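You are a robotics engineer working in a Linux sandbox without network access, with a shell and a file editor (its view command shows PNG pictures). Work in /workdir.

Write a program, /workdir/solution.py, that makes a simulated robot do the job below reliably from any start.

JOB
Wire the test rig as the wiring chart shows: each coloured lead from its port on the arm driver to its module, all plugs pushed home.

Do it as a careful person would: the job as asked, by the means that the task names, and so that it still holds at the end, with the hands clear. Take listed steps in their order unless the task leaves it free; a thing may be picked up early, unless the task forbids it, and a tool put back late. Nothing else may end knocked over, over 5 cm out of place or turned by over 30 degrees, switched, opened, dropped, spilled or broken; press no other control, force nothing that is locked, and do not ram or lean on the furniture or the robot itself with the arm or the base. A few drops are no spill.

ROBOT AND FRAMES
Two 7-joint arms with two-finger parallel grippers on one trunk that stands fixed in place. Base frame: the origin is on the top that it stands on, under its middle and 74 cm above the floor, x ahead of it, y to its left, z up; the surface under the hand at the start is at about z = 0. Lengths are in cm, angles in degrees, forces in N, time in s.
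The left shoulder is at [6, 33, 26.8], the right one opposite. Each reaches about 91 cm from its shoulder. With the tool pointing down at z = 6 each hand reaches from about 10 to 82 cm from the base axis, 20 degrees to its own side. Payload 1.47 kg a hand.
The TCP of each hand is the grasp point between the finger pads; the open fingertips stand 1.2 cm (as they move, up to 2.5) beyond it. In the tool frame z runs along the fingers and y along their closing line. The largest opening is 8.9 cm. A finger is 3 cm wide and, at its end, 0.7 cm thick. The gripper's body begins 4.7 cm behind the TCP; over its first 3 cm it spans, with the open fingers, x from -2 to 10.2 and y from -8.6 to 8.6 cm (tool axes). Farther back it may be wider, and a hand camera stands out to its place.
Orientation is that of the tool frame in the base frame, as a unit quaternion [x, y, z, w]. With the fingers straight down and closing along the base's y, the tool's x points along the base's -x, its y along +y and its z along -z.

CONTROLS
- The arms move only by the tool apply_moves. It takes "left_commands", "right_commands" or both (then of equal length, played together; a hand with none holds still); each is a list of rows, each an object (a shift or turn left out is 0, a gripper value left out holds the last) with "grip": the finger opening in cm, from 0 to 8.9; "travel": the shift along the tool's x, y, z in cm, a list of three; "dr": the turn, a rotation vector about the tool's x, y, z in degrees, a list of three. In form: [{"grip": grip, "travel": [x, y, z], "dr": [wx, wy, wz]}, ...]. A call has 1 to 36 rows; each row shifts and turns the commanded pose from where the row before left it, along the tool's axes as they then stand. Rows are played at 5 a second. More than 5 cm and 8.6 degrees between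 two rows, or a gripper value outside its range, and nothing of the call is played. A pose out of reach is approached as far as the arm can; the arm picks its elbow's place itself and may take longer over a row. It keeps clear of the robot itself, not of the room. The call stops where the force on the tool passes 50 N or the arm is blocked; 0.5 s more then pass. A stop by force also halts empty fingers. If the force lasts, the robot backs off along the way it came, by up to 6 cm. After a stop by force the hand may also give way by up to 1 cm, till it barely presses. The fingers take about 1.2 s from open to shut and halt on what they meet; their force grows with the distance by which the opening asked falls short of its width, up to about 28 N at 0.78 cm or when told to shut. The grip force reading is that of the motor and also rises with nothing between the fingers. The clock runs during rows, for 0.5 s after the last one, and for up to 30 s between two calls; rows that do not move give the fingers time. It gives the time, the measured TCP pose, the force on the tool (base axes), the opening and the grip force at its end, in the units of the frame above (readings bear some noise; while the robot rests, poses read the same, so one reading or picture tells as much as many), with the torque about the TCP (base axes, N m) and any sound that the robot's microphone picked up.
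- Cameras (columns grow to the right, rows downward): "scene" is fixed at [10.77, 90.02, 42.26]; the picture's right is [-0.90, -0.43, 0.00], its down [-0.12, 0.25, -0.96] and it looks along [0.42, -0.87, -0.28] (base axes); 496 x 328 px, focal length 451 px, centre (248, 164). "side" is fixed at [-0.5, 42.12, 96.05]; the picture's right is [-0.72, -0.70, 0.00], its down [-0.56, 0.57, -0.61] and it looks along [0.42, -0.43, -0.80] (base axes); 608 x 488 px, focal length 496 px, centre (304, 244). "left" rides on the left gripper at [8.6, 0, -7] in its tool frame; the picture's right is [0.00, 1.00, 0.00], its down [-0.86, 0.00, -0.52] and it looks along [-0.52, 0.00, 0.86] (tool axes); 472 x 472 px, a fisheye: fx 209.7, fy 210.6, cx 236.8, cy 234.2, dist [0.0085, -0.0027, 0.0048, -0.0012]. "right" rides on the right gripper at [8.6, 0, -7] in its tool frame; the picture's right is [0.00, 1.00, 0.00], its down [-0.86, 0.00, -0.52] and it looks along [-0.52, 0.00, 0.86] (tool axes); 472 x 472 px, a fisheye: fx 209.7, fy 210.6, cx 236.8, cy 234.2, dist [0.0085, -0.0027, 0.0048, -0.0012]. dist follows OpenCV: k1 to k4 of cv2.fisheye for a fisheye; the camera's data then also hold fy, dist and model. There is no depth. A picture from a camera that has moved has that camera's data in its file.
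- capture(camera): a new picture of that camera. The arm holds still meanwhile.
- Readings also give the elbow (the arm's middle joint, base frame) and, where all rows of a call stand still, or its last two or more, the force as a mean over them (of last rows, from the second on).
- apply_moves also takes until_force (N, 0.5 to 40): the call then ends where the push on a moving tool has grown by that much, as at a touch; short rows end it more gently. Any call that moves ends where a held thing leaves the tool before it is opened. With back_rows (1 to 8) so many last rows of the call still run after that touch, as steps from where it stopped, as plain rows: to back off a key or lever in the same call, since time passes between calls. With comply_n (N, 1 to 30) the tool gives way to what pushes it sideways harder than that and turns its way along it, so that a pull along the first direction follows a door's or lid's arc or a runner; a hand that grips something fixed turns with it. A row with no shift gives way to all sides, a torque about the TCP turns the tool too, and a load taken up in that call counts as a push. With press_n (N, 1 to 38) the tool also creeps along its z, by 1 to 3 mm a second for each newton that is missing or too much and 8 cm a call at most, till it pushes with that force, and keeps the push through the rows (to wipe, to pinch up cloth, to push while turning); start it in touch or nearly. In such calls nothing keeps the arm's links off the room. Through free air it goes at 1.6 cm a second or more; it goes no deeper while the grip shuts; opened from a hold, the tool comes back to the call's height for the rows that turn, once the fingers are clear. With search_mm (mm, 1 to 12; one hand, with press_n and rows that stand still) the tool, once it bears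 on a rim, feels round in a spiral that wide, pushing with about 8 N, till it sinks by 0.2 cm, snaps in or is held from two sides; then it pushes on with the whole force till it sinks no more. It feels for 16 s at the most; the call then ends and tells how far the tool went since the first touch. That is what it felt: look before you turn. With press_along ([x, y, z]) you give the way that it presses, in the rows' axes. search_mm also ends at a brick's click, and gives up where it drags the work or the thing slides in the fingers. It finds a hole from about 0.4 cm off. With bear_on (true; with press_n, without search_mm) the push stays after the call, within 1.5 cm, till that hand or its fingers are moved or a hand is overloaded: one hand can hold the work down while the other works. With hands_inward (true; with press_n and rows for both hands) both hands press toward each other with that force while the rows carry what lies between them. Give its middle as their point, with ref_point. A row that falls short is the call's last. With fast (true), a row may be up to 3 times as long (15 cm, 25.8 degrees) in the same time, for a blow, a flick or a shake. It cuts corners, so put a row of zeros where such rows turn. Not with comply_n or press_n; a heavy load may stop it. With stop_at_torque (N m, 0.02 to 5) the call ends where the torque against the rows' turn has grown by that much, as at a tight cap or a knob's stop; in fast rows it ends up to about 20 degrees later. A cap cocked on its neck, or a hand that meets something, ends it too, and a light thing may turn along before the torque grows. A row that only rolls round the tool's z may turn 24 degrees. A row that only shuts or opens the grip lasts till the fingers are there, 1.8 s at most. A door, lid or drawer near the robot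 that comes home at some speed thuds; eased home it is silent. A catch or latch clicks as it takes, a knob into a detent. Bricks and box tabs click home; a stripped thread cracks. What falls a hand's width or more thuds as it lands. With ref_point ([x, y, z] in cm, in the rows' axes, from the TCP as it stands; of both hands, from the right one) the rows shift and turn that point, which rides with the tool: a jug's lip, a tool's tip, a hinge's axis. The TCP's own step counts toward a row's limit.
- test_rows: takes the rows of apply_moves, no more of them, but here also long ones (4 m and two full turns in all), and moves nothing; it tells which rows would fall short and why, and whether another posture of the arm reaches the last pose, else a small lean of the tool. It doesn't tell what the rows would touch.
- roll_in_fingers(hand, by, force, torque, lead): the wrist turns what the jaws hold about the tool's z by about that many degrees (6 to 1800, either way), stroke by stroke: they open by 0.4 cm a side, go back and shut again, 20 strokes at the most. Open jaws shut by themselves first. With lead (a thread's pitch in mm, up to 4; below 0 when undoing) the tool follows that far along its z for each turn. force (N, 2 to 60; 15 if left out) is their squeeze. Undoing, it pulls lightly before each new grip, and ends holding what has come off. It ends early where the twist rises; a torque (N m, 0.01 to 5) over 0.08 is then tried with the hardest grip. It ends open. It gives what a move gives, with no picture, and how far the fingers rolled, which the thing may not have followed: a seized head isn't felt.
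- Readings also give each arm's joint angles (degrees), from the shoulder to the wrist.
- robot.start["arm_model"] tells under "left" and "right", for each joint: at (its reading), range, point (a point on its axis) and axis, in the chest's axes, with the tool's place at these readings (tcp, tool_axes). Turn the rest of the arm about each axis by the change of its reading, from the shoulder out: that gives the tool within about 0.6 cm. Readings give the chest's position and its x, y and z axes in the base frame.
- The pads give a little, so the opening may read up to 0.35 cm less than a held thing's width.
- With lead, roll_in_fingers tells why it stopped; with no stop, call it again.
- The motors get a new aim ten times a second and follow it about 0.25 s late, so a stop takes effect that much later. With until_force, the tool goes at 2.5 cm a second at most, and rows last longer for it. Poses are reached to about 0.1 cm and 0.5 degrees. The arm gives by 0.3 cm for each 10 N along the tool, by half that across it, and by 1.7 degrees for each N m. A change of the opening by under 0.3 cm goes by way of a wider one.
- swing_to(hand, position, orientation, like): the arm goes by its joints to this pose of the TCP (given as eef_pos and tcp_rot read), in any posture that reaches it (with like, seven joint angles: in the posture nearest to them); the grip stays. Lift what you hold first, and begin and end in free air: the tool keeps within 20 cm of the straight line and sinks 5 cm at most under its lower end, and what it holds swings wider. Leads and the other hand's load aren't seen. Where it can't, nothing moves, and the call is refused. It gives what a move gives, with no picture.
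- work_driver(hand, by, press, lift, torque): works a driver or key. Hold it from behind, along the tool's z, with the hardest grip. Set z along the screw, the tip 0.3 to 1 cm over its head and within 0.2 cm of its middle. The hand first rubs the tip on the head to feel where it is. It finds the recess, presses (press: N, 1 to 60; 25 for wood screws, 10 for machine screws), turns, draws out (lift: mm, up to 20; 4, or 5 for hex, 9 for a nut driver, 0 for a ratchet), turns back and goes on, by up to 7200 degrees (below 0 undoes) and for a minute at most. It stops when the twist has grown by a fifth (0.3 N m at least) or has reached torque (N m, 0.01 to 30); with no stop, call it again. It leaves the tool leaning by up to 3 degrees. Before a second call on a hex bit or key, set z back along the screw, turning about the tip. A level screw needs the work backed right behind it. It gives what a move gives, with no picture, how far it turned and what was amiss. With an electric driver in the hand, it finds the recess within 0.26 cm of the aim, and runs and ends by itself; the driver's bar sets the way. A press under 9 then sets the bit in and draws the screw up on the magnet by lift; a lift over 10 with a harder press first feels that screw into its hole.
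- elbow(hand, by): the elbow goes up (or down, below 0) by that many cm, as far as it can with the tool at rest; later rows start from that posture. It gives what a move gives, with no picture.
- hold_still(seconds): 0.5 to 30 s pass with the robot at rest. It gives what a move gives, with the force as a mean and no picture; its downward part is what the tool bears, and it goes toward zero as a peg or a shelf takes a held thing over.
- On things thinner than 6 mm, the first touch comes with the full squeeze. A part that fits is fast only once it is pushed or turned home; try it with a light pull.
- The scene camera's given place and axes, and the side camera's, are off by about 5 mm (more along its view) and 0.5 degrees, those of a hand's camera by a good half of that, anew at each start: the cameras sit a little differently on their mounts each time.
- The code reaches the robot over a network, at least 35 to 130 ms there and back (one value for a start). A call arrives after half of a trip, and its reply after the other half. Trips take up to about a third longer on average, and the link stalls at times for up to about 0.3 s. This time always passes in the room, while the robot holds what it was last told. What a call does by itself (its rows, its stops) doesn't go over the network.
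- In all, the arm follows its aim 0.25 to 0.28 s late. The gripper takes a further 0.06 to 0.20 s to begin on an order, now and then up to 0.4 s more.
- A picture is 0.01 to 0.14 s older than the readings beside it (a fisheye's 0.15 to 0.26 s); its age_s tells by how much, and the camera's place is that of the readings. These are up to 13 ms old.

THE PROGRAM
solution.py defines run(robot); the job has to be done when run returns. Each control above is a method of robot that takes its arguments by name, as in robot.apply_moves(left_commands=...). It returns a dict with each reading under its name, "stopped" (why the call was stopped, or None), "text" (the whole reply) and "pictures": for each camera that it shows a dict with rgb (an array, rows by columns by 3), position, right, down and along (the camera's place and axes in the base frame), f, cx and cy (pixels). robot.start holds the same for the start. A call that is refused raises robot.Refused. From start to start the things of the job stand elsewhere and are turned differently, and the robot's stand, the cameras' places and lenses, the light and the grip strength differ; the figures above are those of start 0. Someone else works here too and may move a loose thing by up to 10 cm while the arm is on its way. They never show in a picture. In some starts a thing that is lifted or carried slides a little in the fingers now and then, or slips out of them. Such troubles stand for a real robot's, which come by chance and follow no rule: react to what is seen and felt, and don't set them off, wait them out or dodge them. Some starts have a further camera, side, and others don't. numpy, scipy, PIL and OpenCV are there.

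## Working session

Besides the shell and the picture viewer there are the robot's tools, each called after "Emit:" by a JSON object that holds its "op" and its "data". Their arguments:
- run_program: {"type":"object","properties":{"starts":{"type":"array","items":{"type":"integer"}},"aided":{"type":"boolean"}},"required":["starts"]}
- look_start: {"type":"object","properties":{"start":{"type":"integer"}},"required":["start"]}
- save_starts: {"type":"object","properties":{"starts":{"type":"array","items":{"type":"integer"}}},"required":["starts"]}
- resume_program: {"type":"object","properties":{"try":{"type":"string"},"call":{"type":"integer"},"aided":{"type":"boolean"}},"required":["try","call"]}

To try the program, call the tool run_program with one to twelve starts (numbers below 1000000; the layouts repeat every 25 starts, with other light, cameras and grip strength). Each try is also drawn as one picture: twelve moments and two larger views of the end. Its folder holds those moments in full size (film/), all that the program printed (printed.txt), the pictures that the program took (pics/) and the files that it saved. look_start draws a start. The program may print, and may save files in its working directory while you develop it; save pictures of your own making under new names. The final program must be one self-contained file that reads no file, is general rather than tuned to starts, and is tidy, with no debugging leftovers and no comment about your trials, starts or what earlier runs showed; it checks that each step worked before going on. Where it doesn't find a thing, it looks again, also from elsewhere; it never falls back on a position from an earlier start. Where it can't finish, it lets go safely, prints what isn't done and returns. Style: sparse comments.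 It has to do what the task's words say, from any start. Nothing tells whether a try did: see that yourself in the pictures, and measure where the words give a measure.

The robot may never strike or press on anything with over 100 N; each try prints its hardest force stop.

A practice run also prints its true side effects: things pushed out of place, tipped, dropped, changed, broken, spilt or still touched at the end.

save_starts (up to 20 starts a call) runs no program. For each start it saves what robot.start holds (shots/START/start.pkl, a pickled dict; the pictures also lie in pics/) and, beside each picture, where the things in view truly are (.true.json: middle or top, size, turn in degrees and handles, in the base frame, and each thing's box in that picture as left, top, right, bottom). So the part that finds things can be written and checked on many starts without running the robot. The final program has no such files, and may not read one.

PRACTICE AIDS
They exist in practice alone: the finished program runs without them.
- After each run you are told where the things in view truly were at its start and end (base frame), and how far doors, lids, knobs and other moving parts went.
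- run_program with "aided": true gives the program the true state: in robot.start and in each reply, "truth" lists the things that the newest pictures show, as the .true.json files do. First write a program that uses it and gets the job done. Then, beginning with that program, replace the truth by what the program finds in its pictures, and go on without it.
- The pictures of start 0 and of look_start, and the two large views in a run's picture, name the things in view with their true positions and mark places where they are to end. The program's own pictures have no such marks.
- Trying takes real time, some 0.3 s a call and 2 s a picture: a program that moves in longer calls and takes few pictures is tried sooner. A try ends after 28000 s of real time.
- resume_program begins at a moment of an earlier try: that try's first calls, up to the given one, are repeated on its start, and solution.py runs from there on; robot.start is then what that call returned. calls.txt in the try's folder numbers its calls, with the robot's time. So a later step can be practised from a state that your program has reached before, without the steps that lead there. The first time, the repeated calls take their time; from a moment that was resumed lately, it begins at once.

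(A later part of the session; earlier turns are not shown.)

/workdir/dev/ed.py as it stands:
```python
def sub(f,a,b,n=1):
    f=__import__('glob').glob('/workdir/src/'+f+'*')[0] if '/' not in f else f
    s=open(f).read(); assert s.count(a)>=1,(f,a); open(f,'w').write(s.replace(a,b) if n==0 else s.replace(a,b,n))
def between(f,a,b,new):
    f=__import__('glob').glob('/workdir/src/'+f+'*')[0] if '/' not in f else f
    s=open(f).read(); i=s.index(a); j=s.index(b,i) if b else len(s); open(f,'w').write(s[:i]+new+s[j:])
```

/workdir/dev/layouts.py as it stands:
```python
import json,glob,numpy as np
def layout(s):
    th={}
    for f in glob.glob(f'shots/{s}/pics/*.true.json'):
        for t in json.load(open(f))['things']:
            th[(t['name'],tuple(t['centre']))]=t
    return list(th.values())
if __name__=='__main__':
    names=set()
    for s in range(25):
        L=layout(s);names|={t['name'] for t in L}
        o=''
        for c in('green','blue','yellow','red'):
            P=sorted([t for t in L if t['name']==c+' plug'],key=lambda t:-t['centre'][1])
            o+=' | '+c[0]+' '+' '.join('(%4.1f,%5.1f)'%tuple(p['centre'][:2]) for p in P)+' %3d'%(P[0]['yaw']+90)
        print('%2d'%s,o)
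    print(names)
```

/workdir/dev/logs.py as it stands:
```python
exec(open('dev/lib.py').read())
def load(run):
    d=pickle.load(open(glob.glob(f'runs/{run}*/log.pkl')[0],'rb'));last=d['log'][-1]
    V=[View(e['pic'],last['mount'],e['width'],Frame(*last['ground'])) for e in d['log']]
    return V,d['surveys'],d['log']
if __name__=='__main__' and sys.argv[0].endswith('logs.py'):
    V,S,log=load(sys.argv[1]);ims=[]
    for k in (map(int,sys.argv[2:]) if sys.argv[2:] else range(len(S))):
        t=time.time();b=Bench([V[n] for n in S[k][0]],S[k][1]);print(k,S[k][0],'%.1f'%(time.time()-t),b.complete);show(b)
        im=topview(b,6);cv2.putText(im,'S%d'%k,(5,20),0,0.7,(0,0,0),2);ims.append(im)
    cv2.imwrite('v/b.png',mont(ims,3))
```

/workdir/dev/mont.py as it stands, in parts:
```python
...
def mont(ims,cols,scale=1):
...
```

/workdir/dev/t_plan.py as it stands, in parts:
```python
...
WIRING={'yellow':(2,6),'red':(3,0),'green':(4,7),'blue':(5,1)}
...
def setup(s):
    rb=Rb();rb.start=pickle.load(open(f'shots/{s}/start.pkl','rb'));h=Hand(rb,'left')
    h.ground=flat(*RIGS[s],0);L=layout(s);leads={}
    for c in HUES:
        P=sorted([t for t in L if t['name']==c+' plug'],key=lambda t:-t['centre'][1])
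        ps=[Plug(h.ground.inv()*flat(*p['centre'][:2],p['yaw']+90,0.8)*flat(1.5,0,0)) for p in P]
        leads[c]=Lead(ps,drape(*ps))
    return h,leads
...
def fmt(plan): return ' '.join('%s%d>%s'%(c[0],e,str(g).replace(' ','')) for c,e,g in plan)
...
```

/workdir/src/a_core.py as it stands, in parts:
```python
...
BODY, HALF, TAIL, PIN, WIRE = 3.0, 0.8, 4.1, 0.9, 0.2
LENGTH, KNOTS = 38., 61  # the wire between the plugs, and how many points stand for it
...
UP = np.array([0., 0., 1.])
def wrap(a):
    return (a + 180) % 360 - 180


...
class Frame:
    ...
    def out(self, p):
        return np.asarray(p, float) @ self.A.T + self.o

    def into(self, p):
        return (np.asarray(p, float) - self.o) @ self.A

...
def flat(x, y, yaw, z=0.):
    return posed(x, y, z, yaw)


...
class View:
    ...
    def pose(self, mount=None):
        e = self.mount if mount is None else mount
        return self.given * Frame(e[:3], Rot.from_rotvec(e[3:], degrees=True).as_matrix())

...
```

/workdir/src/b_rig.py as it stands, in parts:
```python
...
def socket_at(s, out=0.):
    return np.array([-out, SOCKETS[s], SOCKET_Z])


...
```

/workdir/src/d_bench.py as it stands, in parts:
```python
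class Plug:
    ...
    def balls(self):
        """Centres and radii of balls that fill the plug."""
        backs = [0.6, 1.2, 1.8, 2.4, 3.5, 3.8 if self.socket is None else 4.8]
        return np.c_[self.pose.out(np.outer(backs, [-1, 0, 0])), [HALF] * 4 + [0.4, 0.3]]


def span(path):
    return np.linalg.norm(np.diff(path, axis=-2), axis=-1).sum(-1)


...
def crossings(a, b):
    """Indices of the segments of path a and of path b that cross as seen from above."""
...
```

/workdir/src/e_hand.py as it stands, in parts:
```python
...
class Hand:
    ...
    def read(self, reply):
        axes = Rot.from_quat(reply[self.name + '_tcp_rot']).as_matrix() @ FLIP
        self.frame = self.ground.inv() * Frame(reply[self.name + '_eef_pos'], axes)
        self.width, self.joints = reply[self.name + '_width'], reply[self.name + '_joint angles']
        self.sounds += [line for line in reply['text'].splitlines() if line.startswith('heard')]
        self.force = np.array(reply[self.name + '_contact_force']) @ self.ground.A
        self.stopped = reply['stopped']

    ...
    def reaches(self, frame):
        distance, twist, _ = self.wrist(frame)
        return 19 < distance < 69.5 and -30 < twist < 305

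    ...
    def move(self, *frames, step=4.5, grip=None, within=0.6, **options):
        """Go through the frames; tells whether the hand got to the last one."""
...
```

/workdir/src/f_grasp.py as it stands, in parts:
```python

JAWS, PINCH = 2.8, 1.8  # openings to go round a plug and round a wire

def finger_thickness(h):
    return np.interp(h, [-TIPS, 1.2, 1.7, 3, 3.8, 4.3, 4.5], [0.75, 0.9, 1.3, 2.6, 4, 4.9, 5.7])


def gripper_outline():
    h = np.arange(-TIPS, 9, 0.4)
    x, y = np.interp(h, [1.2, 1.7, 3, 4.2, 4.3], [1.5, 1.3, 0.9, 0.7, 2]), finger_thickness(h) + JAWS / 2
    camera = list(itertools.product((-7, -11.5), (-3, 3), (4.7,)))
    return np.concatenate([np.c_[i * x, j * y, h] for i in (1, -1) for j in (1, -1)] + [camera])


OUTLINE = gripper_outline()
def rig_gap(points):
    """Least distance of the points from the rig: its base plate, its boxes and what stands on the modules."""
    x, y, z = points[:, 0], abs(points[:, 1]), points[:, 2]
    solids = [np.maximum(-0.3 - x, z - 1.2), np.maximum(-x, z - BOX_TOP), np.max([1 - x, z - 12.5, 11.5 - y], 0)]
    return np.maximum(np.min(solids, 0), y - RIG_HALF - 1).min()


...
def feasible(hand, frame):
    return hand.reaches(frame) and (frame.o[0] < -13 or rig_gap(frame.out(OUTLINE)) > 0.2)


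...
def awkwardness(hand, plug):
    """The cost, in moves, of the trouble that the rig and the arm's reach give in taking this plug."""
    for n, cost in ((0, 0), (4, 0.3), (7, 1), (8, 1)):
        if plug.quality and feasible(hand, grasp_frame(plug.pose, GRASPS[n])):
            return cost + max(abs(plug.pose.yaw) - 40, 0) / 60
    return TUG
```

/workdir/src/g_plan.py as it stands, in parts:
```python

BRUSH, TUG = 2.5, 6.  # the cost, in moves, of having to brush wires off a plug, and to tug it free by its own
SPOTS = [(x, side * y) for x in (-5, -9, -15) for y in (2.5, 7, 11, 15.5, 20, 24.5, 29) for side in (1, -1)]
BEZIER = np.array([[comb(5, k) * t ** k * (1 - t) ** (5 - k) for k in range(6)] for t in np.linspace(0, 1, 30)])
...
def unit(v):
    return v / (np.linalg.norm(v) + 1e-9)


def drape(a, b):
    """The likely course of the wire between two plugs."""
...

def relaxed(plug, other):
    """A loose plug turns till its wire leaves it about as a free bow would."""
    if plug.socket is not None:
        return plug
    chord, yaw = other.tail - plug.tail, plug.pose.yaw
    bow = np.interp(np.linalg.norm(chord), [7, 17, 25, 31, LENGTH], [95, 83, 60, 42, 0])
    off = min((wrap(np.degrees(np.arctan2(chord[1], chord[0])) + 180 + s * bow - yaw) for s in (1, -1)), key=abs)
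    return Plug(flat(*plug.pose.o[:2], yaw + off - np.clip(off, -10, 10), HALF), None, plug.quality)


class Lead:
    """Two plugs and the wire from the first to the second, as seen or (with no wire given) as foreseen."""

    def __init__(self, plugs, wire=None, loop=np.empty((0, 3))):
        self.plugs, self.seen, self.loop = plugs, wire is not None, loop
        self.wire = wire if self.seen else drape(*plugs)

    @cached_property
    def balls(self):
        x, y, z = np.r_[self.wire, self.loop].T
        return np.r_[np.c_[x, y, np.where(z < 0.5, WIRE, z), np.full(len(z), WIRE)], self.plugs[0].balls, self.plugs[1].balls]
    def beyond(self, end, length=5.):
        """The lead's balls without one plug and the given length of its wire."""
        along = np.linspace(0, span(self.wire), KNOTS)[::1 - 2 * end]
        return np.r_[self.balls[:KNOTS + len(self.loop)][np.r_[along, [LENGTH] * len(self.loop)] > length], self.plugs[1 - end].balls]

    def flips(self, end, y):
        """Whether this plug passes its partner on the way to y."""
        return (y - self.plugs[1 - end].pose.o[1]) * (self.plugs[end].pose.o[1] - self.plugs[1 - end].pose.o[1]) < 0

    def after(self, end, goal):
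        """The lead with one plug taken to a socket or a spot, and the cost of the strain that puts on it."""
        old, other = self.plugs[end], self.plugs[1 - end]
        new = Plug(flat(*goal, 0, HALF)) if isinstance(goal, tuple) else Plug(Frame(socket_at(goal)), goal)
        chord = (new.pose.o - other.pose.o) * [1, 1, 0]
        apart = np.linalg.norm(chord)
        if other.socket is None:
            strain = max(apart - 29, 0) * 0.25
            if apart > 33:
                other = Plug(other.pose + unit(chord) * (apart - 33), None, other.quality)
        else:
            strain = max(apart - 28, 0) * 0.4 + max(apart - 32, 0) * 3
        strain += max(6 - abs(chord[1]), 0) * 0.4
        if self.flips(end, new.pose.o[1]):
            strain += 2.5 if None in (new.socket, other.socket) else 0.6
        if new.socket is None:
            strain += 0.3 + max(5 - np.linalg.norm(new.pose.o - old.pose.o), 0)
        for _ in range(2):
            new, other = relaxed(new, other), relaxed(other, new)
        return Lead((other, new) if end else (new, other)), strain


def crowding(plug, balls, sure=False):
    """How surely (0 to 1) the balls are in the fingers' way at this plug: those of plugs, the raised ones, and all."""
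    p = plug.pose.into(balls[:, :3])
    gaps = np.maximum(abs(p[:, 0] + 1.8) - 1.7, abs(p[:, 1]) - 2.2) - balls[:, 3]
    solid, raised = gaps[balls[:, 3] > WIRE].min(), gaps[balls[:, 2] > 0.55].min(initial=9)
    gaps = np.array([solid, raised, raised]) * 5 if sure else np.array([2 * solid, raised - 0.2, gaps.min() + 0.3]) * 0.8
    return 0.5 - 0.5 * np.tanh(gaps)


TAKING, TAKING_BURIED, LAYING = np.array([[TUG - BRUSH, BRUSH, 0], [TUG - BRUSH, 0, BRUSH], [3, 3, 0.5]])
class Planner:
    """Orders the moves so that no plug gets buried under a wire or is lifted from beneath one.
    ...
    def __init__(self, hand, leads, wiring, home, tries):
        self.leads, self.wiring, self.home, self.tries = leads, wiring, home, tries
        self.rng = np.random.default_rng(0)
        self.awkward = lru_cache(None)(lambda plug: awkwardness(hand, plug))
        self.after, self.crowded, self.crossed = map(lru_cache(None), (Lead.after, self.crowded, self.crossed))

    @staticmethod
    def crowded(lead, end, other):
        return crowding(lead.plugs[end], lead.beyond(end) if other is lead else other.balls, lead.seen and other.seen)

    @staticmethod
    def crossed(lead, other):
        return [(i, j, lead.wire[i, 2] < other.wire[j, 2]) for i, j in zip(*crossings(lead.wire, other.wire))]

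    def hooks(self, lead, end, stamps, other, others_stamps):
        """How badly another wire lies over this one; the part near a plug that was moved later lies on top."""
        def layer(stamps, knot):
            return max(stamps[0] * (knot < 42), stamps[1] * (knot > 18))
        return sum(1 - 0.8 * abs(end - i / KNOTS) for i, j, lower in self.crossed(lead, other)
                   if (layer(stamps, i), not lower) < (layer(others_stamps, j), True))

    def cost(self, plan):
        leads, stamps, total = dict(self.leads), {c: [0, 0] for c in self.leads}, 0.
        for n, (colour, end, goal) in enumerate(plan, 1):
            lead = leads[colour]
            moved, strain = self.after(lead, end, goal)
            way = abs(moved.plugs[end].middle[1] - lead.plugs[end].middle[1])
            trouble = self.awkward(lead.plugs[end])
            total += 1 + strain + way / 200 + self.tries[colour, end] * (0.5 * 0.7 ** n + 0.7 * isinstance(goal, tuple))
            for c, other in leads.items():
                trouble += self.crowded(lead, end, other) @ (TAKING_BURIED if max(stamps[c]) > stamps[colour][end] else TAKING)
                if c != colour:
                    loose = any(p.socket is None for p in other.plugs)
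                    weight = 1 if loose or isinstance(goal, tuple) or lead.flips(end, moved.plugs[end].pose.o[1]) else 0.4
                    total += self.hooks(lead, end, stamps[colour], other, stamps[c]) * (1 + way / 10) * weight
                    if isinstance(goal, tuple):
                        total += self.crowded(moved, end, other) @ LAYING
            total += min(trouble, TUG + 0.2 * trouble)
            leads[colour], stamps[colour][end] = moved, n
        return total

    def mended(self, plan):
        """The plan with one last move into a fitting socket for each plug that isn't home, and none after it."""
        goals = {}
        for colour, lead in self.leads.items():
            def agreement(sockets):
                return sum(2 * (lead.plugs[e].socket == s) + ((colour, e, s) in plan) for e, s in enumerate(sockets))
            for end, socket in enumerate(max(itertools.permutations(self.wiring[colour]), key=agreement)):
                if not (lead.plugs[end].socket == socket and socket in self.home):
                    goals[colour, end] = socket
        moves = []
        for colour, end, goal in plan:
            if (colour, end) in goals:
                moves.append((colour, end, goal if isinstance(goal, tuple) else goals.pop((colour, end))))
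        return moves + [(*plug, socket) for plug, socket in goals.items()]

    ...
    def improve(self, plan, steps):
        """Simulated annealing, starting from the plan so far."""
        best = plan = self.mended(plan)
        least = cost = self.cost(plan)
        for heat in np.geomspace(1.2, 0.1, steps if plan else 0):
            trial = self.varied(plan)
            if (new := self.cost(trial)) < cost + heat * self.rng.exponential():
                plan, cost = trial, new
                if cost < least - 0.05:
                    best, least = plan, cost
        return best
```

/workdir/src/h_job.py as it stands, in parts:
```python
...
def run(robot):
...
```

View /workdir/v/b1.png

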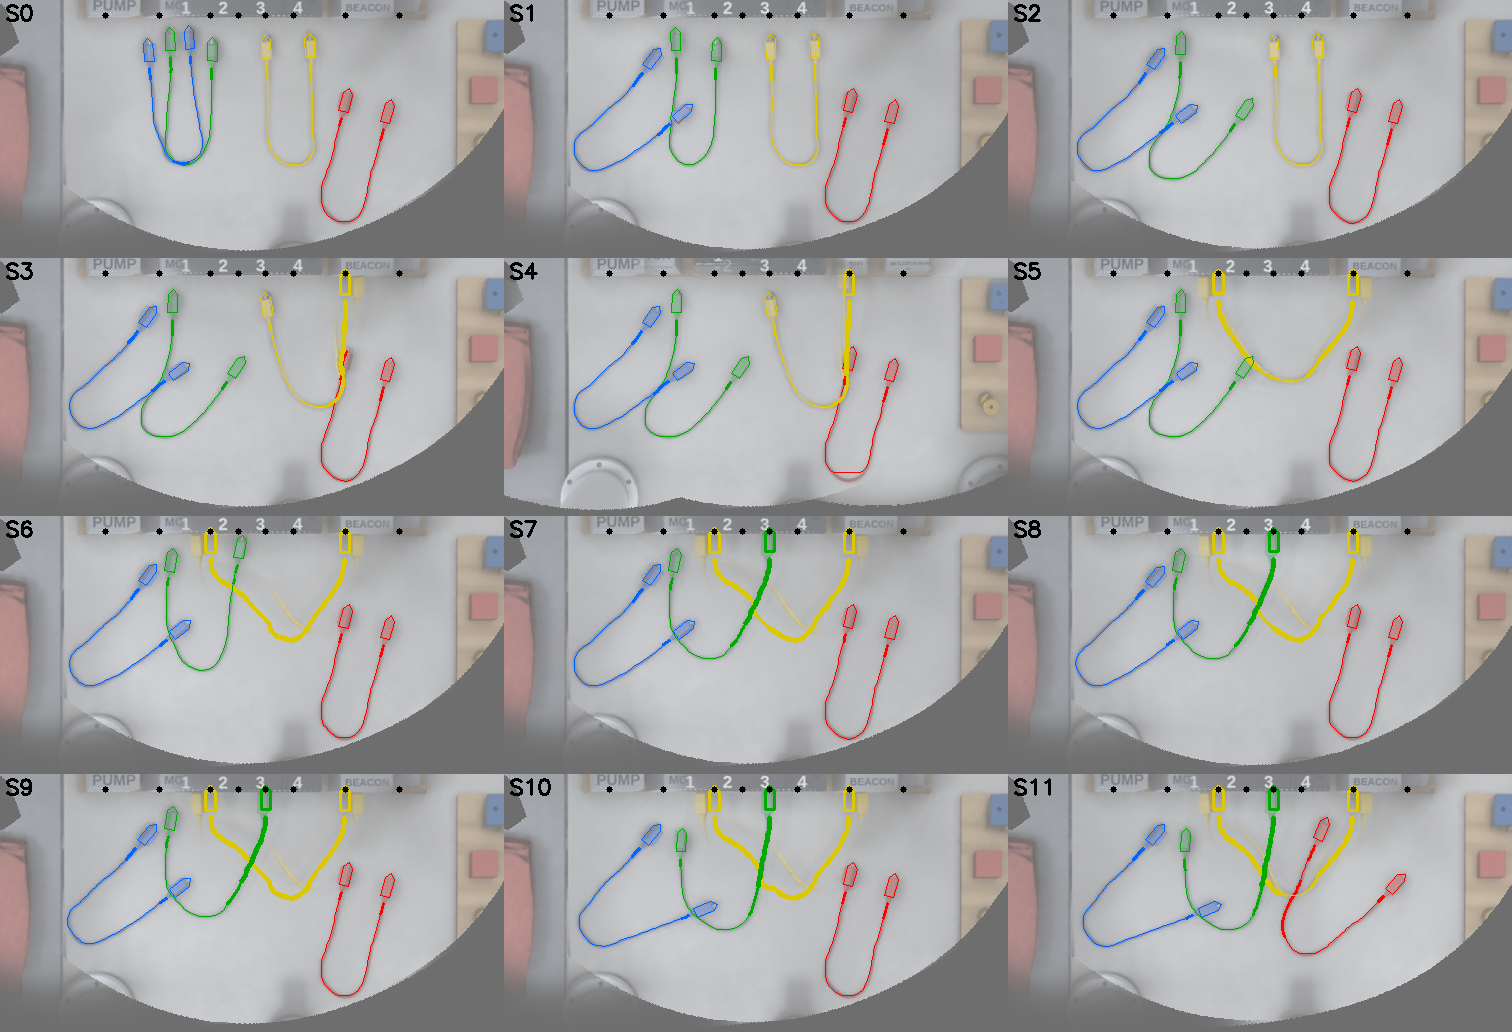

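View /workdir/v/b2.png

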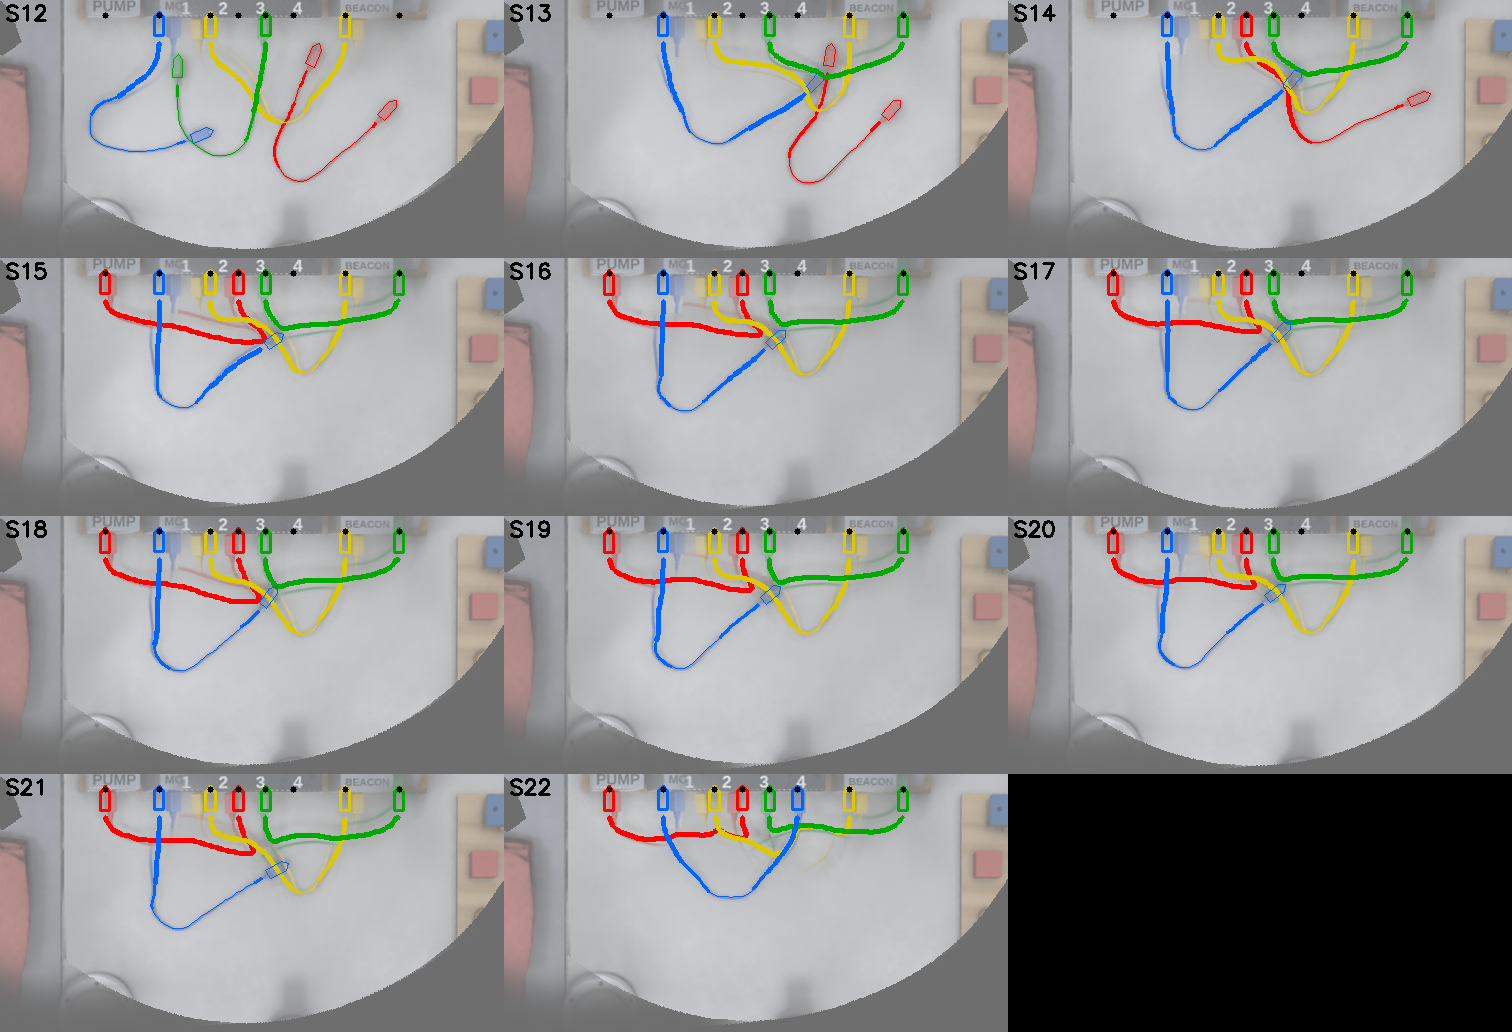

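```bash
cd /workdir; awk '$1+0>=318 && $1+0<=392 || $1+0>=469 && $1+0<=522' runs/013*/printed.txt | cut -c1-220; cat > dev/takes.py <<'E'
exec(open('dev/logs.py').read().split("if __name__")[0])
V,S,log=load(sys.argv[1]);ims=[]
for n in map(int,sys.argv[2:]):
    im=cv2.resize(V[n].rgb[120:380,106:366,::-1],None,fx=1.45,fy=1.45,interpolation=cv2.INTER_CUBIC);cv2.putText(im,'#%d'%n,(5,20),0,0.7,(0,0,255),2);ims.append(im)
cv2.imwrite('v/t.png',mont(ims,4))
E
grep fit_plug runs/013*/printed.txt | awk '{print $1,$2,$3,$4}' | tr '\n' ' '
```

```text
 318/262.4 improve 16.8 (4.4) g1>4 g0>7 b1>5 b0>1 r1>3 r0>0
 318/262.4 ways [((2.4, 0, -0.3, 0), 4), ((2.4, 15, -0.22, 0), 4)]
 327/276.3 fit_plug   #36 (-14.16 1.78 0.80 y-34 p0.0) d=(0.05 0.01 0.00 y-0 p0.0)[0.95]
 332/281.8 take True hand (-16.20 3.13 3.02 y-35 p-0.1) [  62   -5  -14  163   -3   22 -164] w=1.61 plug (-14.19 1.73 0.80 y-35 p0.0)
 339/285.0 carry True hand (-4.88 -2.44 6.22 y-0 p0.1) [  54    8  -12  138    3   34 -140] w=1.61 plug (-2.43 -2.44 4.01 y-0 p0.2)
 343/286.1 fit_plug   #37 (-2.65 -2.42 4.02 y-0 p0.2) d=(-0.17 -0.00 0.00 y-0 p0.0)[0.74]
 343/286.1 fit_plug   #37 (-1.75 -2.42 2.77 y-0 p-9.6) d=(0.73 -0.00 -1.25 y-0 p-9.8)[0.81]
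 343/286.1 check_hold True hand (-4.93 -2.42 6.23 y-0 p0.1) [  54    8  -12  138    3   34 -140] w=1.61 plug (-1.75 -2.42 2.77 y-0 p-9.6)
 388/305.4       # left ['the left tool went since the first touch: [0.0, -0.14, -0.05]'] (-3.71 -2.42 6.76 y0 p8.9) [  54.    6.  -12.  142.  -11.   26. -128.] [-7.8, 0.9, 0.1] 1.61
 388/305.4 press 0 hand (-3.71 -2.42 6.76 y0 p8.9) [  54    6  -12  142  -11   26 -128] w=1.61 plug (-0.03 -2.42 3.83 y0 p-0.7)
 392/307.8 insert True hand (-3.36 -2.48 12.99 y0 p9.4) [  54   -2  -11  139  -11   36 -129] w=2.61 
 392/307.8 carry_out ===== ('green', 1, 4) True
 469/364.4 improve 16.8 (6.8) g0>7 b1>5 b0>1 r1>3 r0>0
 469/364.4 ways [((1.95, 0, -0.3, 0), 7), ((2.4, 0, -0.3, 0), 7)]
 476/375.7 fit_plug   #48 (-3.18 13.26 0.80 y-10 p0.0) d=(0.07 0.00 0.00 y0 p0.0)[0.95]
 483/385.0       # left ["stopped in row 2 (left hand): FORCE; cp now lies on the row's line, as far along as the tool got"] (-5.09 13.62 4.05 y-10 p0.0) [  28.   -2.   -6.  156.   -0.   26. -168.] [0.0, 1.0, -1.0] 2.78
 485/387.3 take False hand (-5.20 13.47 10.13 y-10 p0.1) [  27  -13   -6  154   -2   39 -167] w=2.56 
 485/387.3 carry_out ===== ('green', 0, 7) False
 504/402.3 __init__ S8 True
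 508/402.3 improve 16.1 (6.2) g0>7 b1>5 b0>1 r1>3 r0>0
 508/402.3 ways [((1.95, 0, -0.3, 0), 7), ((2.4, 0, -0.3, 0), 7)]
 517/413.9 fit_plug   #53 (-3.20 13.28 0.80 y-10 p0.0) d=(0.04 0.02 0.00 y-0 p0.0)[0.95]
 519/416.9       # left ["stopped in row 5 (left hand): FORCE; cp now lies on the row's line, as far along as the tool got"] (-5.66 13.69 4.08 y-10 p-0.0) [  47.   -3.  -26.  157.   -4.   26. -166.] [0.9, -0.6, 0.3] 2.78
 522/419.2 take False hand (-5.69 13.75 10.10 y-10 p0.5) [  44  -16  -24  156  -10   39 -162] w=2.55 
 522/419.2 carry_out ===== ('green', 0, 7) False
92/ 76.2 fit_plug #11 144/122.8 fit_plug #16 (-4.12 195/167.7 fit_plug #21 (-3.41 206/176.8 fit_plug #22 (-2.58 206/176.8 fit_plug #22 (-2.12 270/229.9 fit_plug #30 (-3.59 282/239.4 fit_plug #31 (-2.39 282/239.4 fit_plug #31 (-2.11 327/276.3 fit_plug #36 (-14.16 343/286.1 fit_plug #37 (-2.65 343/286.1 fit_plug #37 (-1.75 427/334.2 fit_plug #42 (-0.99 439/342.6 fit_plug #43 (-2.43 439/342.6 fit_plug #43 (-1.72 476/375.7 fit_plug #48 (-3.18 517/413.9 fit_plug #53 (-3.20 599/488.1 fit_plug #62 (-12.61 640/527.5 fit_plug #67 (-6.03 652/537.3 fit_plug #68 (-2.38 652/537.3 fit_plug #68 (-2.00 688/573.1 fit_plug #73 (-6.91 705/584.1 fit_plug #74 (-2.62 705/584.1 fit_plug #74 (-1.81 766/626.6 fit_plug #79 (-5.08 793/641.1 fit_plug #80 (-2.43 793/641.1 fit_plug #80 (-1.72 854/685.3 fit_plug #85 (-12.93 873/696.7 fit_plug #86 (-2.38 873/696.7 fit_plug #86 (-1.81 920/735.4 fit_plug #91 (-10.02 980/782.4 fit_plug #96 (-9.56 1108/879.2 fit_plug #105 (-9.53 1169/923.0 fit_plug #110 (-9.23 1307/1020.7 fit_plug #119 (-12.22 1345/1035.7 fit_plug #120 (-2.64 1345/1035.7 fit_plug #120 (-2.41 
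```

```bash
cd /workdir; python3 dev/takes.py 013 36 37 43 48 53 74 80 91 96 105 119 120; grep "fit_plug   #\(22\|31\|43\|68\|74\|80\|86\|120\) " runs/013*/printed.txt | cut -c1-120
```

```text
 206/176.8 fit_plug   #22 (-2.58 -15.56 4.05 y-0 p-0.1) d=(-0.05 0.00 0.00 y-0 p0.0)[0.81]
 206/176.8 fit_plug   #22 (-2.12 -15.56 3.87 y-0 p15.9) d=(0.41 -0.00 -0.18 y0 p16.0)[0.82]
 282/239.4 fit_plug   #31 (-2.39 6.85 4.09 y-0 p0.2) d=(0.08 0.00 -0.00 y0 p-0.0)[0.84]
 282/239.4 fit_plug   #31 (-2.11 6.85 3.97 y-0 p8.1) d=(0.36 0.00 -0.12 y0 p7.9)[0.83]
 439/342.6 fit_plug   #43 (-2.43 -2.17 3.92 y0 p0.2) d=(-0.05 0.00 0.00 y0 p0.0)[0.79]
 439/342.6 fit_plug   #43 (-1.72 -2.16 3.44 y0 p10.8) d=(0.66 -0.00 -0.49 y0 p10.5)[0.81]
 652/537.3 fit_plug   #68 (-2.38 15.39 3.98 y0 p0.1) d=(0.19 0.00 -0.00 y0 p-0.0)[0.8]
 652/537.3 fit_plug   #68 (-2.00 15.40 3.92 y0 p18.7) d=(0.58 0.00 -0.07 y0 p18.6)[0.8]
 705/584.1 fit_plug   #74 (-2.62 -24.43 4.01 y0 p0.1) d=(-0.06 0.00 0.00 y0 p-0.0)[0.77]
 705/584.1 fit_plug   #74 (-1.81 -24.42 3.52 y0 p16.8) d=(0.74 0.00 -0.50 y-0 p16.6)[0.79]
 793/641.1 fit_plug   #80 (-2.43 2.17 3.87 y-0 p0.2) d=(-0.07 0.00 0.00 y-0 p0.0)[0.81]
 793/641.1 fit_plug   #80 (-1.72 2.17 3.57 y-0 p13.7) d=(0.64 0.00 -0.30 y-0 p13.6)[0.82]
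 873/696.7 fit_plug   #86 (-2.38 24.42 3.97 y-0 p0.2) d=(0.10 -0.00 0.00 y0 p0.0)[0.8]
 873/696.7 fit_plug   #86 (-1.81 24.42 3.68 y-0 p14.7) d=(0.67 0.00 -0.29 y0 p14.5)[0.81]
1345/1035.7 fit_plug   #120 (-2.64 -7.05 4.08 y-0 p0.1) d=(0.06 0.00 0.00 y0 p0.0)[0.81]
1345/1035.7 fit_plug   #120 (-2.41 -7.05 4.13 y-0 p17.2) d=(0.29 0.00 0.05 y-0 p17.1)[0.82]
```

View /workdir/v/t.png

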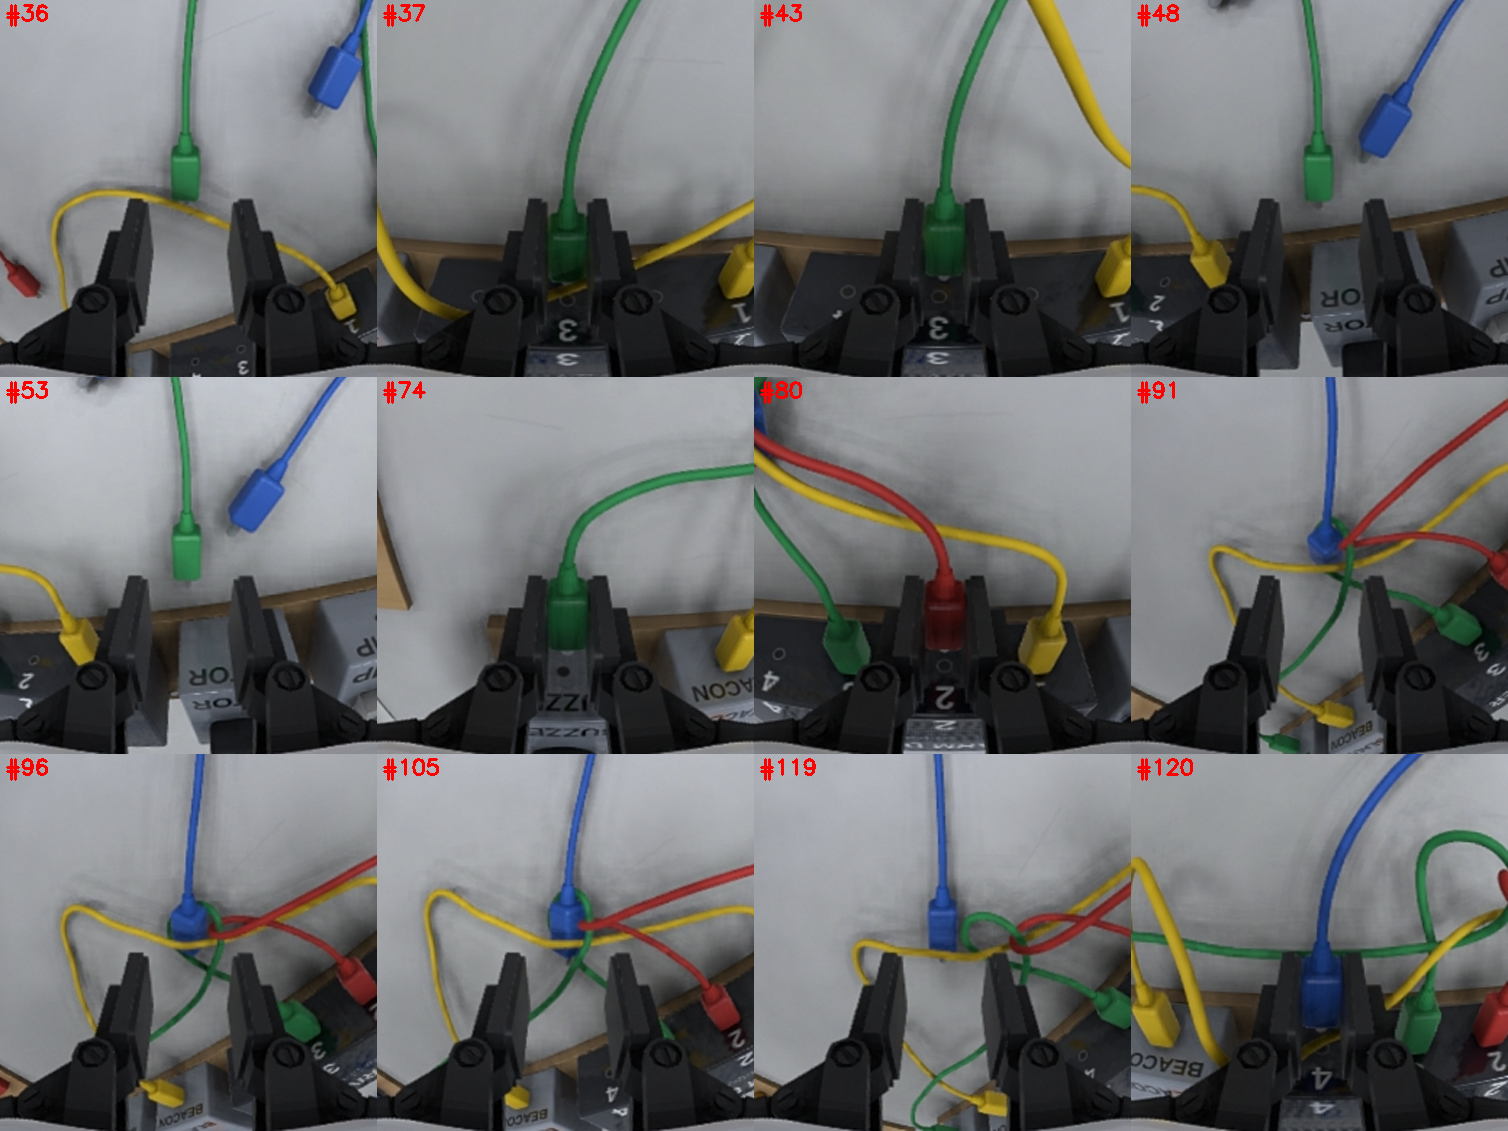

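```bash
cd /workdir; grep -A4 "__init__ S\(0\|7\|8\|9\) " runs/013*/printed.txt | grep "green\|blue\|S" | cut -c1-150; cat > /tmp/r.py <<'E'
exec(open('dev/logs.py').read().split("if __name__")[0])
V,S,log=load('013')
for n in (11,48,53):
    e=log[n];f=Frame(*e['frame']);G=Frame(*e['ground'])
    print(n,f.o,f.yaw)
    for t in e['truth']:
        if 'plug' in t['name'] and ('blue' in t['name'] or 'green' in t['name']):
            c=G.into(t['centre']) if 'centre' in t else None
            p=flat(*c[:2],t['yaw']+90)
            print('  ',t['name'],c,t['yaw']+90,f.into(p.out([[1.5,0.8,0],[1.5,-0.8,0],[-1.5,-0.8,0],[-1.5,0.8,0],[2.4,0,0]]))[:,:2].round(2).tolist())
E
python3 /tmp/r.py
```

```text
  60/ 50.8 __init__ S0 True
        green None (-2.42 13.67 0.85 y1 p0.8) q0.92 | None (-4.15 6.55 0.86 y-1 p1.0) q0.92 L=37.9
        blue  None (-4.25 17.33 0.86 y4 p0.6) q0.92 | None (-2.12 10.50 0.84 y4 p0.4) q0.91 L=38.0
 465/364.4 __init__ S7 True
        green 4 (0.02 -2.30 4.00 y0 p0.0) q0.90 | None (-3.25 13.27 0.86 y-10 p0.7) q0.91 L=38.0
        blue  None (-5.75 16.49 0.84 y-36 p0.4) q0.91 | None (-15.07 10.96 0.83 y-52 p0.6) q0.87 L=37.6
 504/402.3 __init__ S8 True
        green 4 (0.02 -2.30 4.00 y0 p0.0) q0.91 | None (-3.25 13.27 0.83 y-10 p0.6) q0.92 L=38.0
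        blue  None (-6.08 16.57 0.82 y-41 p0.5) q0.92 | None (-15.07 10.97 0.80 y-52 p0.2) q0.88 L=37.6
 543/436.3 __init__ S9 True
        green 4 (0.03 -2.30 4.00 y0 p0.0) q0.90 | None (-3.25 13.25 0.85 y-10 p0.7) q0.92 L=38.0
        blue  None (-6.09 16.51 0.84 y-41 p0.4) q0.92 | None (-15.06 10.95 0.85 y-52 p0.7) q0.88 L=37.7
11 [-4.142 10.297  8.36 ] 3.622261859962539
   green plug [-3.85  13.497  0.8  ] 1.0 [[2.08, 3.87], [2.01, 2.27], [-0.99, 2.41], [-0.92, 4.01], [2.94, 3.03]]
   green plug [-5.656  6.399  0.8  ] -2.0 [[-0.14, -3.18], [-0.29, -4.77], [-3.28, -4.48], [-3.12, -2.89], [0.68, -4.07]]
   blue plug [-5.747 17.099  0.8  ] 5.0 [[0.36, 7.69], [0.4, 6.09], [-2.6, 6.02], [-2.64, 7.62], [1.28, 6.91]]
   blue plug [-3.652 10.297  0.8  ] 3.0 [[2.05, 0.72], [2.03, -0.88], [-0.97, -0.85], [-0.95, 0.75], [2.94, -0.09]]
48 [-5.29  13.688  8.35 ] -10.260364032484908
   green plug [-4.65  13.398  0.8  ] -10.0 [[2.23, 0.64], [2.23, -0.96], [-0.77, -0.97], [-0.77, 0.63], [3.13, -0.16]]
   green plug [-1.463 -2.405  4.1  ] 0.0 [[8.02, -14.1], [8.3, -15.67], [5.35, -16.2], [5.06, -14.63], [9.04, -14.72]]
   blue plug [-6.947 17.3    0.8  ] -36.0 [[-0.53, 3.33], [-1.22, 1.89], [-3.92, 3.19], [-3.23, 4.64], [-0.06, 2.22]]
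   blue plug [-15.951  12.007   0.8  ] -52.0 [[-8.49, -3.95], [-9.55, -5.14], [-11.79, -3.15], [-10.73, -1.95], [-8.35, -5.15]]
53 [-5.46  13.728  8.38 ] -10.031838587524456
   green plug [-4.65  13.398  0.8  ] -10.0 [[2.37, 0.6], [2.37, -1.0], [-0.63, -1.0], [-0.63, 0.6], [3.27, -0.2]]
   green plug [-1.463 -2.405  4.1  ] 0.0 [[8.1, -14.16], [8.38, -15.73], [5.43, -16.25], [5.15, -14.68], [9.13, -14.79]]
   blue plug [-7.146 17.5    0.8  ] -40.0 [[-0.6, 3.35], [-1.4, 1.96], [-4.0, 3.46], [-3.2, 4.85], [-0.22, 2.21]]
   blue plug [-15.951  12.007   0.8  ] -52.0 [[-8.36, -3.95], [-9.43, -5.14], [-11.66, -3.13], [-10.59, -1.94], [-8.23, -5.14]]
```

```bash
cd /workdir; python3 - <<'E'
exec(open('dev/ed.py').read())
between('d','''        backs = [0.6''','''

def span''','''        body = [(-x, y, 0.5, 0.3) for x in (0.3, 1.1, 1.9, 2.7) for y in (-0.5, 0.5)]
        balls = np.array(body + [(0.65, 0, 0, 0.25), (-3.5, 0, 0, 0.4), (-3.9 if self.socket is None else -4.8, 0, 0, 0.3)])
        return np.c_[self.pose.out(balls[:, :3] * [1, 1, 0]) + np.outer(balls[:, 2], UP), balls[:, 3]]
''')
sub('f','JAWS, PINCH = 2.8, 1.8','JAWS, PINCH = 2.4, 1.8')
sub('f','''    return hand.reaches(frame) and (frame.o[0] < -13 or rig_gap(frame.out(OUTLINE)) > 0.2)''',
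'''    outline = frame.out(OUTLINE)
    return hand.reaches(frame) and rig_gap(outline) > 0.2 and np.hypot(*hand.ground.out(outline)[:, :2].T).min() > TRUNK''')
sub('f','JAWS, PINCH = 2.4, 1.8  # openings to go round a plug and round a wire\n','JAWS, PINCH = 2.4, 1.8  # openings to go round a plug and round a wire\nTRUNK = 8.  # the room kept round the middle of the robot\n')
sub('f','finger_thickness(h) + JAWS / 2','finger_thickness(h) + 1.4')
sub('g','BRUSH, TUG = 2.5, 6.','BRUSH, TUG = 2.2, 6.')
sub('g','for x in (-5, -9, -15) for y','for x in (-5, -9, -15, -19.5) for y')
sub('g','''def relaxed(plug, other):''','''@lru_cache(None)
def placed(x, y=None, yaw=0):
    """A foreseen plug: in the socket x, or lying at x, y."""
    return Plug(Frame(socket_at(x)), x) if y is None else Plug(flat(x, y, yaw, HALF))


def relaxed(plug, other):''')
between('g','''    chord, yaw = other.tail''','''

class Lead''','''    chord, yaw = other.tail - plug.tail, plug.pose.yaw
    bow = np.interp(np.linalg.norm(chord), [7, 17, 25, 31, LENGTH], [95, 83, 60, 42, 0])
    off = min((wrap(np.degrees(np.arctan2(chord[1], chord[0])) + 180 + s * bow - yaw) for s in (1, -1)), key=abs)
    if abs(off) < 15 or not plug.quality:
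        return plug
    return placed(*plug.pose.o[:2], 10 * round((yaw + off - np.copysign(10, off)) / 10))
''')
sub('g','''new = Plug(flat(*goal, 0, HALF)) if isinstance(goal, tuple) else Plug(Frame(socket_at(goal)), goal)''','''new = placed(*goal) if isinstance(goal, tuple) else placed(goal)''')
sub('g','''other = Plug(other.pose + unit(chord) * (apart - 33), None, other.quality)''','''other = placed(*(other.pose.o + unit(chord) * (apart - 33))[:2].round(), round(other.pose.yaw, -1))''')
sub('g','''strain += 2.5 if None in (new.socket, other.socket) else 0.6''','''strain += 4 if None in (new.socket, other.socket) else 2.5''')
sub('g','''        return Lead((other, new) if end else (new, other)), strain
''','''        return foreseen((other, new) if end else (new, other)), strain


foreseen = lru_cache(20000)(Lead)
''')
sub('g','abs(p[:, 1]) - 2.2) - balls','abs(p[:, 1]) - 2.05) - balls')
between('g','    def cost(self, plan)','    def mended','''    def cost(self, plan):
        leads, stamps, total = dict(self.leads), {c: (0, 0) for c in self.leads}, 0.
        for n, (colour, end, goal) in enumerate(plan, 1):
            lead, own = leads[colour], stamps[colour]
            leads[colour], effort, trouble, drag = self.alone(lead, end, goal)
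            total += effort + self.tries[colour, end] * (0.5 * 0.7 ** n + 0.7 * isinstance(goal, tuple))
            for c, other in leads.items():
                if c != colour:
                    trouble += self.crowded(lead, end, other)[max(stamps[c]) > own[end]]
                    total += drag * self.hooks(lead, end, own, other, stamps[c]) * (2 if other.loose else 0.4)
                    if isinstance(goal, tuple):
                        total += self.crowded(leads[colour], end, other)[2]
            total += min(trouble, TUG + 0.2 * trouble)
            stamps[colour] = (own[0], n) if end else (n, own[1])
        return total

''')
between('g','''        self.awkward = lru_cache''','''    def hooks''','''        self.awkward = lru_cache(None)(lambda plug: awkwardness(hand, plug))
        self.alone, self.crowded, self.crossed = map(lru_cache(100000), (self.alone, self.crowded, self.crossed))

    def alone(self, lead, end, goal):
        """A move as if no other lead were there: its outcome, effort, trouble in grasping, and how it drags on a wire above."""
        moved, strain = lead.after(end, goal)
        way = abs(moved.plugs[end].middle[1] - lead.plugs[end].middle[1])
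        trouble = self.awkward(lead.plugs[end]) + crowding(lead.plugs[end], lead.beyond(end), lead.seen) @ TAKING
        winding = 3 if lead.flips(end, moved.plugs[end].pose.o[1]) else 2 if isinstance(goal, tuple) else 1
        return moved, 1 + strain + way / 200, trouble, (1 + way / 10) * winding

    @staticmethod
    def crowded(lead, end, other):
        return (np.array([TAKING, TAKING_BURIED, LAYING]) @ crowding(lead.plugs[end], other.balls, lead.seen and other.seen)).tolist()

    @staticmethod
    def crossed(lead, other):
        return [(int(i), int(j), bool(lead.wire[i, 2] < other.wire[j, 2])) for i, j in zip(*crossings(lead.wire, other.wire))]

''')
sub('g','''        self.wire = wire if self.seen else drape(*plugs)
''','''        self.wire = wire if self.seen else drape(*plugs)
        self.loose = any(p.socket is None for p in plugs)
''')
E
cat > /tmp/p.py <<'E'
exec(open('dev/t_plan.py').read())
import cProfile,pstats
h,leads=setup(0);P=Planner(h,leads,WIRING,set(),Counter())
cProfile.run('plan=P.improve([],6000)','/tmp/prof');pstats.Stats('/tmp/prof').sort_stats('cumtime').print_stats(22)
E
python3 /tmp/p.py | cut -c1-150 | tail -30
```

```text
         2728581 function calls (2727879 primitive calls) in 8.676 seconds

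   Ordered by: cumulative time
   List reduced from 141 to 22 due to restriction <22>

   ncalls  tottime  percall  cumtime  percall filename:lineno(function)
        1    0.000    0.000    8.676    8.676 {built-in method builtins.exec}
        1    0.000    0.000    8.676    8.676 <string>:1(<module>)
        1    0.077    0.077    8.676    8.676 <string>:974(improve)
     6001    1.371    0.000    7.597    0.001 <string>:924(cost)
   163500    0.424    0.000    2.474    0.000 <string>:917(hooks)
     1534    0.042    0.000    2.434    0.002 <string>:901(alone)
     4411    0.064    0.000    1.477    0.000 <string>:913(crossed)
     4411    0.080    0.000    1.413    0.000 <string>:447(crossings)
     1534    0.081    0.000    1.254    0.001 <string>:852(after)
     8822    0.430    0.000    1.047    0.000 <string>:449(straddles)
     6000    0.232    0.000    1.001    0.000 <string>:955(varied)
     6020    0.071    0.000    0.994    0.000 <string>:909(crowded)
     7554    0.469    0.000    0.889    0.000 <string>:877(crowding)
   212750    0.290    0.000    0.827    0.000 {built-in method builtins.sum}
     6001    0.257    0.000    0.757    0.000 <string>:940(mended)
      851    0.011    0.000    0.648    0.001 <string>:833(__init__)
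      851    0.115    0.000    0.634    0.001 <string>:799(drape)
   331269    0.230    0.000    0.576    0.000 {built-in method builtins.max}
     1534    0.063    0.000    0.571    0.000 <string>:843(beyond)
     6136    0.089    0.000    0.433    0.000 <string>:818(relaxed)
```

```bash
cd /workdir; python3 - <<'E'
exec(open('dev/ed.py').read())
between('g','    def cost(self, plan)','    def mended','''    def played(self, plan):
        """The cost of these moves, the leads after them, and for each plug the number of its last move."""
        if not plan:
            return 0., self.leads, {c: (0, 0) for c in self.leads}
        total, leads, stamps = self.played(plan[:-1])
        (colour, end, goal), n = plan[-1], len(plan)
        lead, own = leads[colour], stamps[colour]
        moved, effort, trouble, drag = self.alone(lead, end, goal)
        total += effort + self.tries[colour, end] * (0.5 * 0.7 ** n + 0.7 * isinstance(goal, tuple))
        for c, other in leads.items():
            if c != colour:
                trouble += self.crowded(lead, end, other)[max(stamps[c]) > own[end]]
                total += drag * self.hooks(lead, end, own, other, stamps[c]) * (2 if other.loose else 0.4)
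                if isinstance(goal, tuple):
                    total += self.crowded(moved, end, other)[2]
        total += min(trouble, TUG + 0.2 * trouble)
        return total, {**leads, colour: moved}, {**stamps, colour: (own[0], n) if end else (n, own[1])}

    def cost(self, plan):
        return self.played(tuple(plan))[0]

''')
sub('g','''        self.alone, self.crowded, self.crossed = map(lru_cache(100000), (self.alone, self.crowded, self.crossed))
''','''        for name in ('alone', 'crowded', 'crossed', 'played'):
            setattr(self, name, lru_cache(50000)(getattr(self, name)))
''')
sub('g','for heat in np.geomspace(1.2, 0.1, steps if plan else 0):','for heat in np.geomspace(*HEAT, steps if plan else 0):')
sub('g','SPOTS = ','HEAT = (2, 0.2)\nSPOTS = ')
E
cat > /tmp/p.py <<'E'
exec(open('dev/t_plan.py').read())
for s in map(int,sys.argv[1:]):
    h,leads=setup(s)
    for HEAT in ((1.2,0.2),(2.5,0.4),(1.5,0.7)):
      o=[];t=time.time();P=Planner(h,leads,WIRING,set(),Counter())
      for seed in (0,1,2):
        P.rng=np.random.default_rng(seed);plan=P.improve([],20000);o.append((P.cost(plan),fmt(plan)))
      print(s,HEAT,'%.0fs'%(time.time()-t),np.round([a for a,b in o],1),min(o)[1],flush=True)
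E
(python3 /tmp/p.py 0 8 > /tmp/o1 &  python3 /tmp/p.py 13 22 > /tmp/o2; wait); cat /tmp/o1 /tmp/o2
```

```text
0 (1.2, 0.2) 31s [18. 21. 18.] y1>6 b0>(-19.5,7) y0>2 g1>(-5,-11) g0>4 r0>3 r1>0 g1>7 b0>1 b1>5
0 (2.5, 0.4) 39s [20.2 21.4 18. ] b0>(-15,24.5) y1>6 y0>2 g1>(-5,-11) g0>4 r0>3 r1>0 g1>7 b0>1 b1>5
0 (1.5, 0.7) 44s [19.9 18.3 19.8] b0>(-15,29) y0>2 y1>6 g1>(-5,-11) g0>4 r0>3 r1>0 g1>7 b0>1 b1>5
8 (1.2, 0.2) 36s [21.2 19.8 22. ] y1>6 g0>(-19.5,15.5) g1>(-19.5,2.5) y0>2 b1>5 b0>1 r0>3 r1>0 g1>4 g0>7
8 (2.5, 0.4) 38s [18.6 21.8 18.2] g0>(-19.5,15.5) g1>(-19.5,-11) y1>6 y0>2 g0>4 b1>5 b0>1 r0>3 r1>0 g1>7
8 (1.5, 0.7) 36s [18.9 21.3 22.2] y0>(-9,-2.5) y1>6 g1>(-19.5,-11) y0>2 g0>4 b1>5 b0>1 r0>3 r1>0 g1>7
13 (1.2, 0.2) 22s [18.2 18.3 18.3] g1>(-19.5,-11) y1>6 b1>5 b0>1 y0>2 g0>4 r0>3 r1>0 g1>7
13 (2.5, 0.4) 27s [22.  22.6 19.4] g1>(-19.5,-7) b0>1 y1>6 y0>2 b1>5 g0>4 r0>3 r1>0 g1>7
13 (1.5, 0.7) 30s [18.3 18.3 18.3] g1>(-19.5,-11) y1>6 b0>1 b1>5 y0>2 g0>4 r0>3 r1>0 g1>7
22 (1.2, 0.2) 31s [19.8 23.5 20.3] b0>1 b1>(-9,7) r0>(-19.5,2.5) r1>(-19.5,-20) y1>6 b1>5 y0>2 r0>3 g1>4 g0>7 r1>0
22 (2.5, 0.4) 37s [19.2 19.2 20.5] r0>(-15,11) y0>2 y1>6 r1>3 b1>5 g1>4 g0>7 r0>0 b0>1
22 (1.5, 0.7) 36s [17.5 18.9 20.7] b0>(-5,15.5) y0>2 r0>(-19.5,11) y1>6 b0>1 b1>5 r1>3 g1>4 g0>7 r0>0
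```

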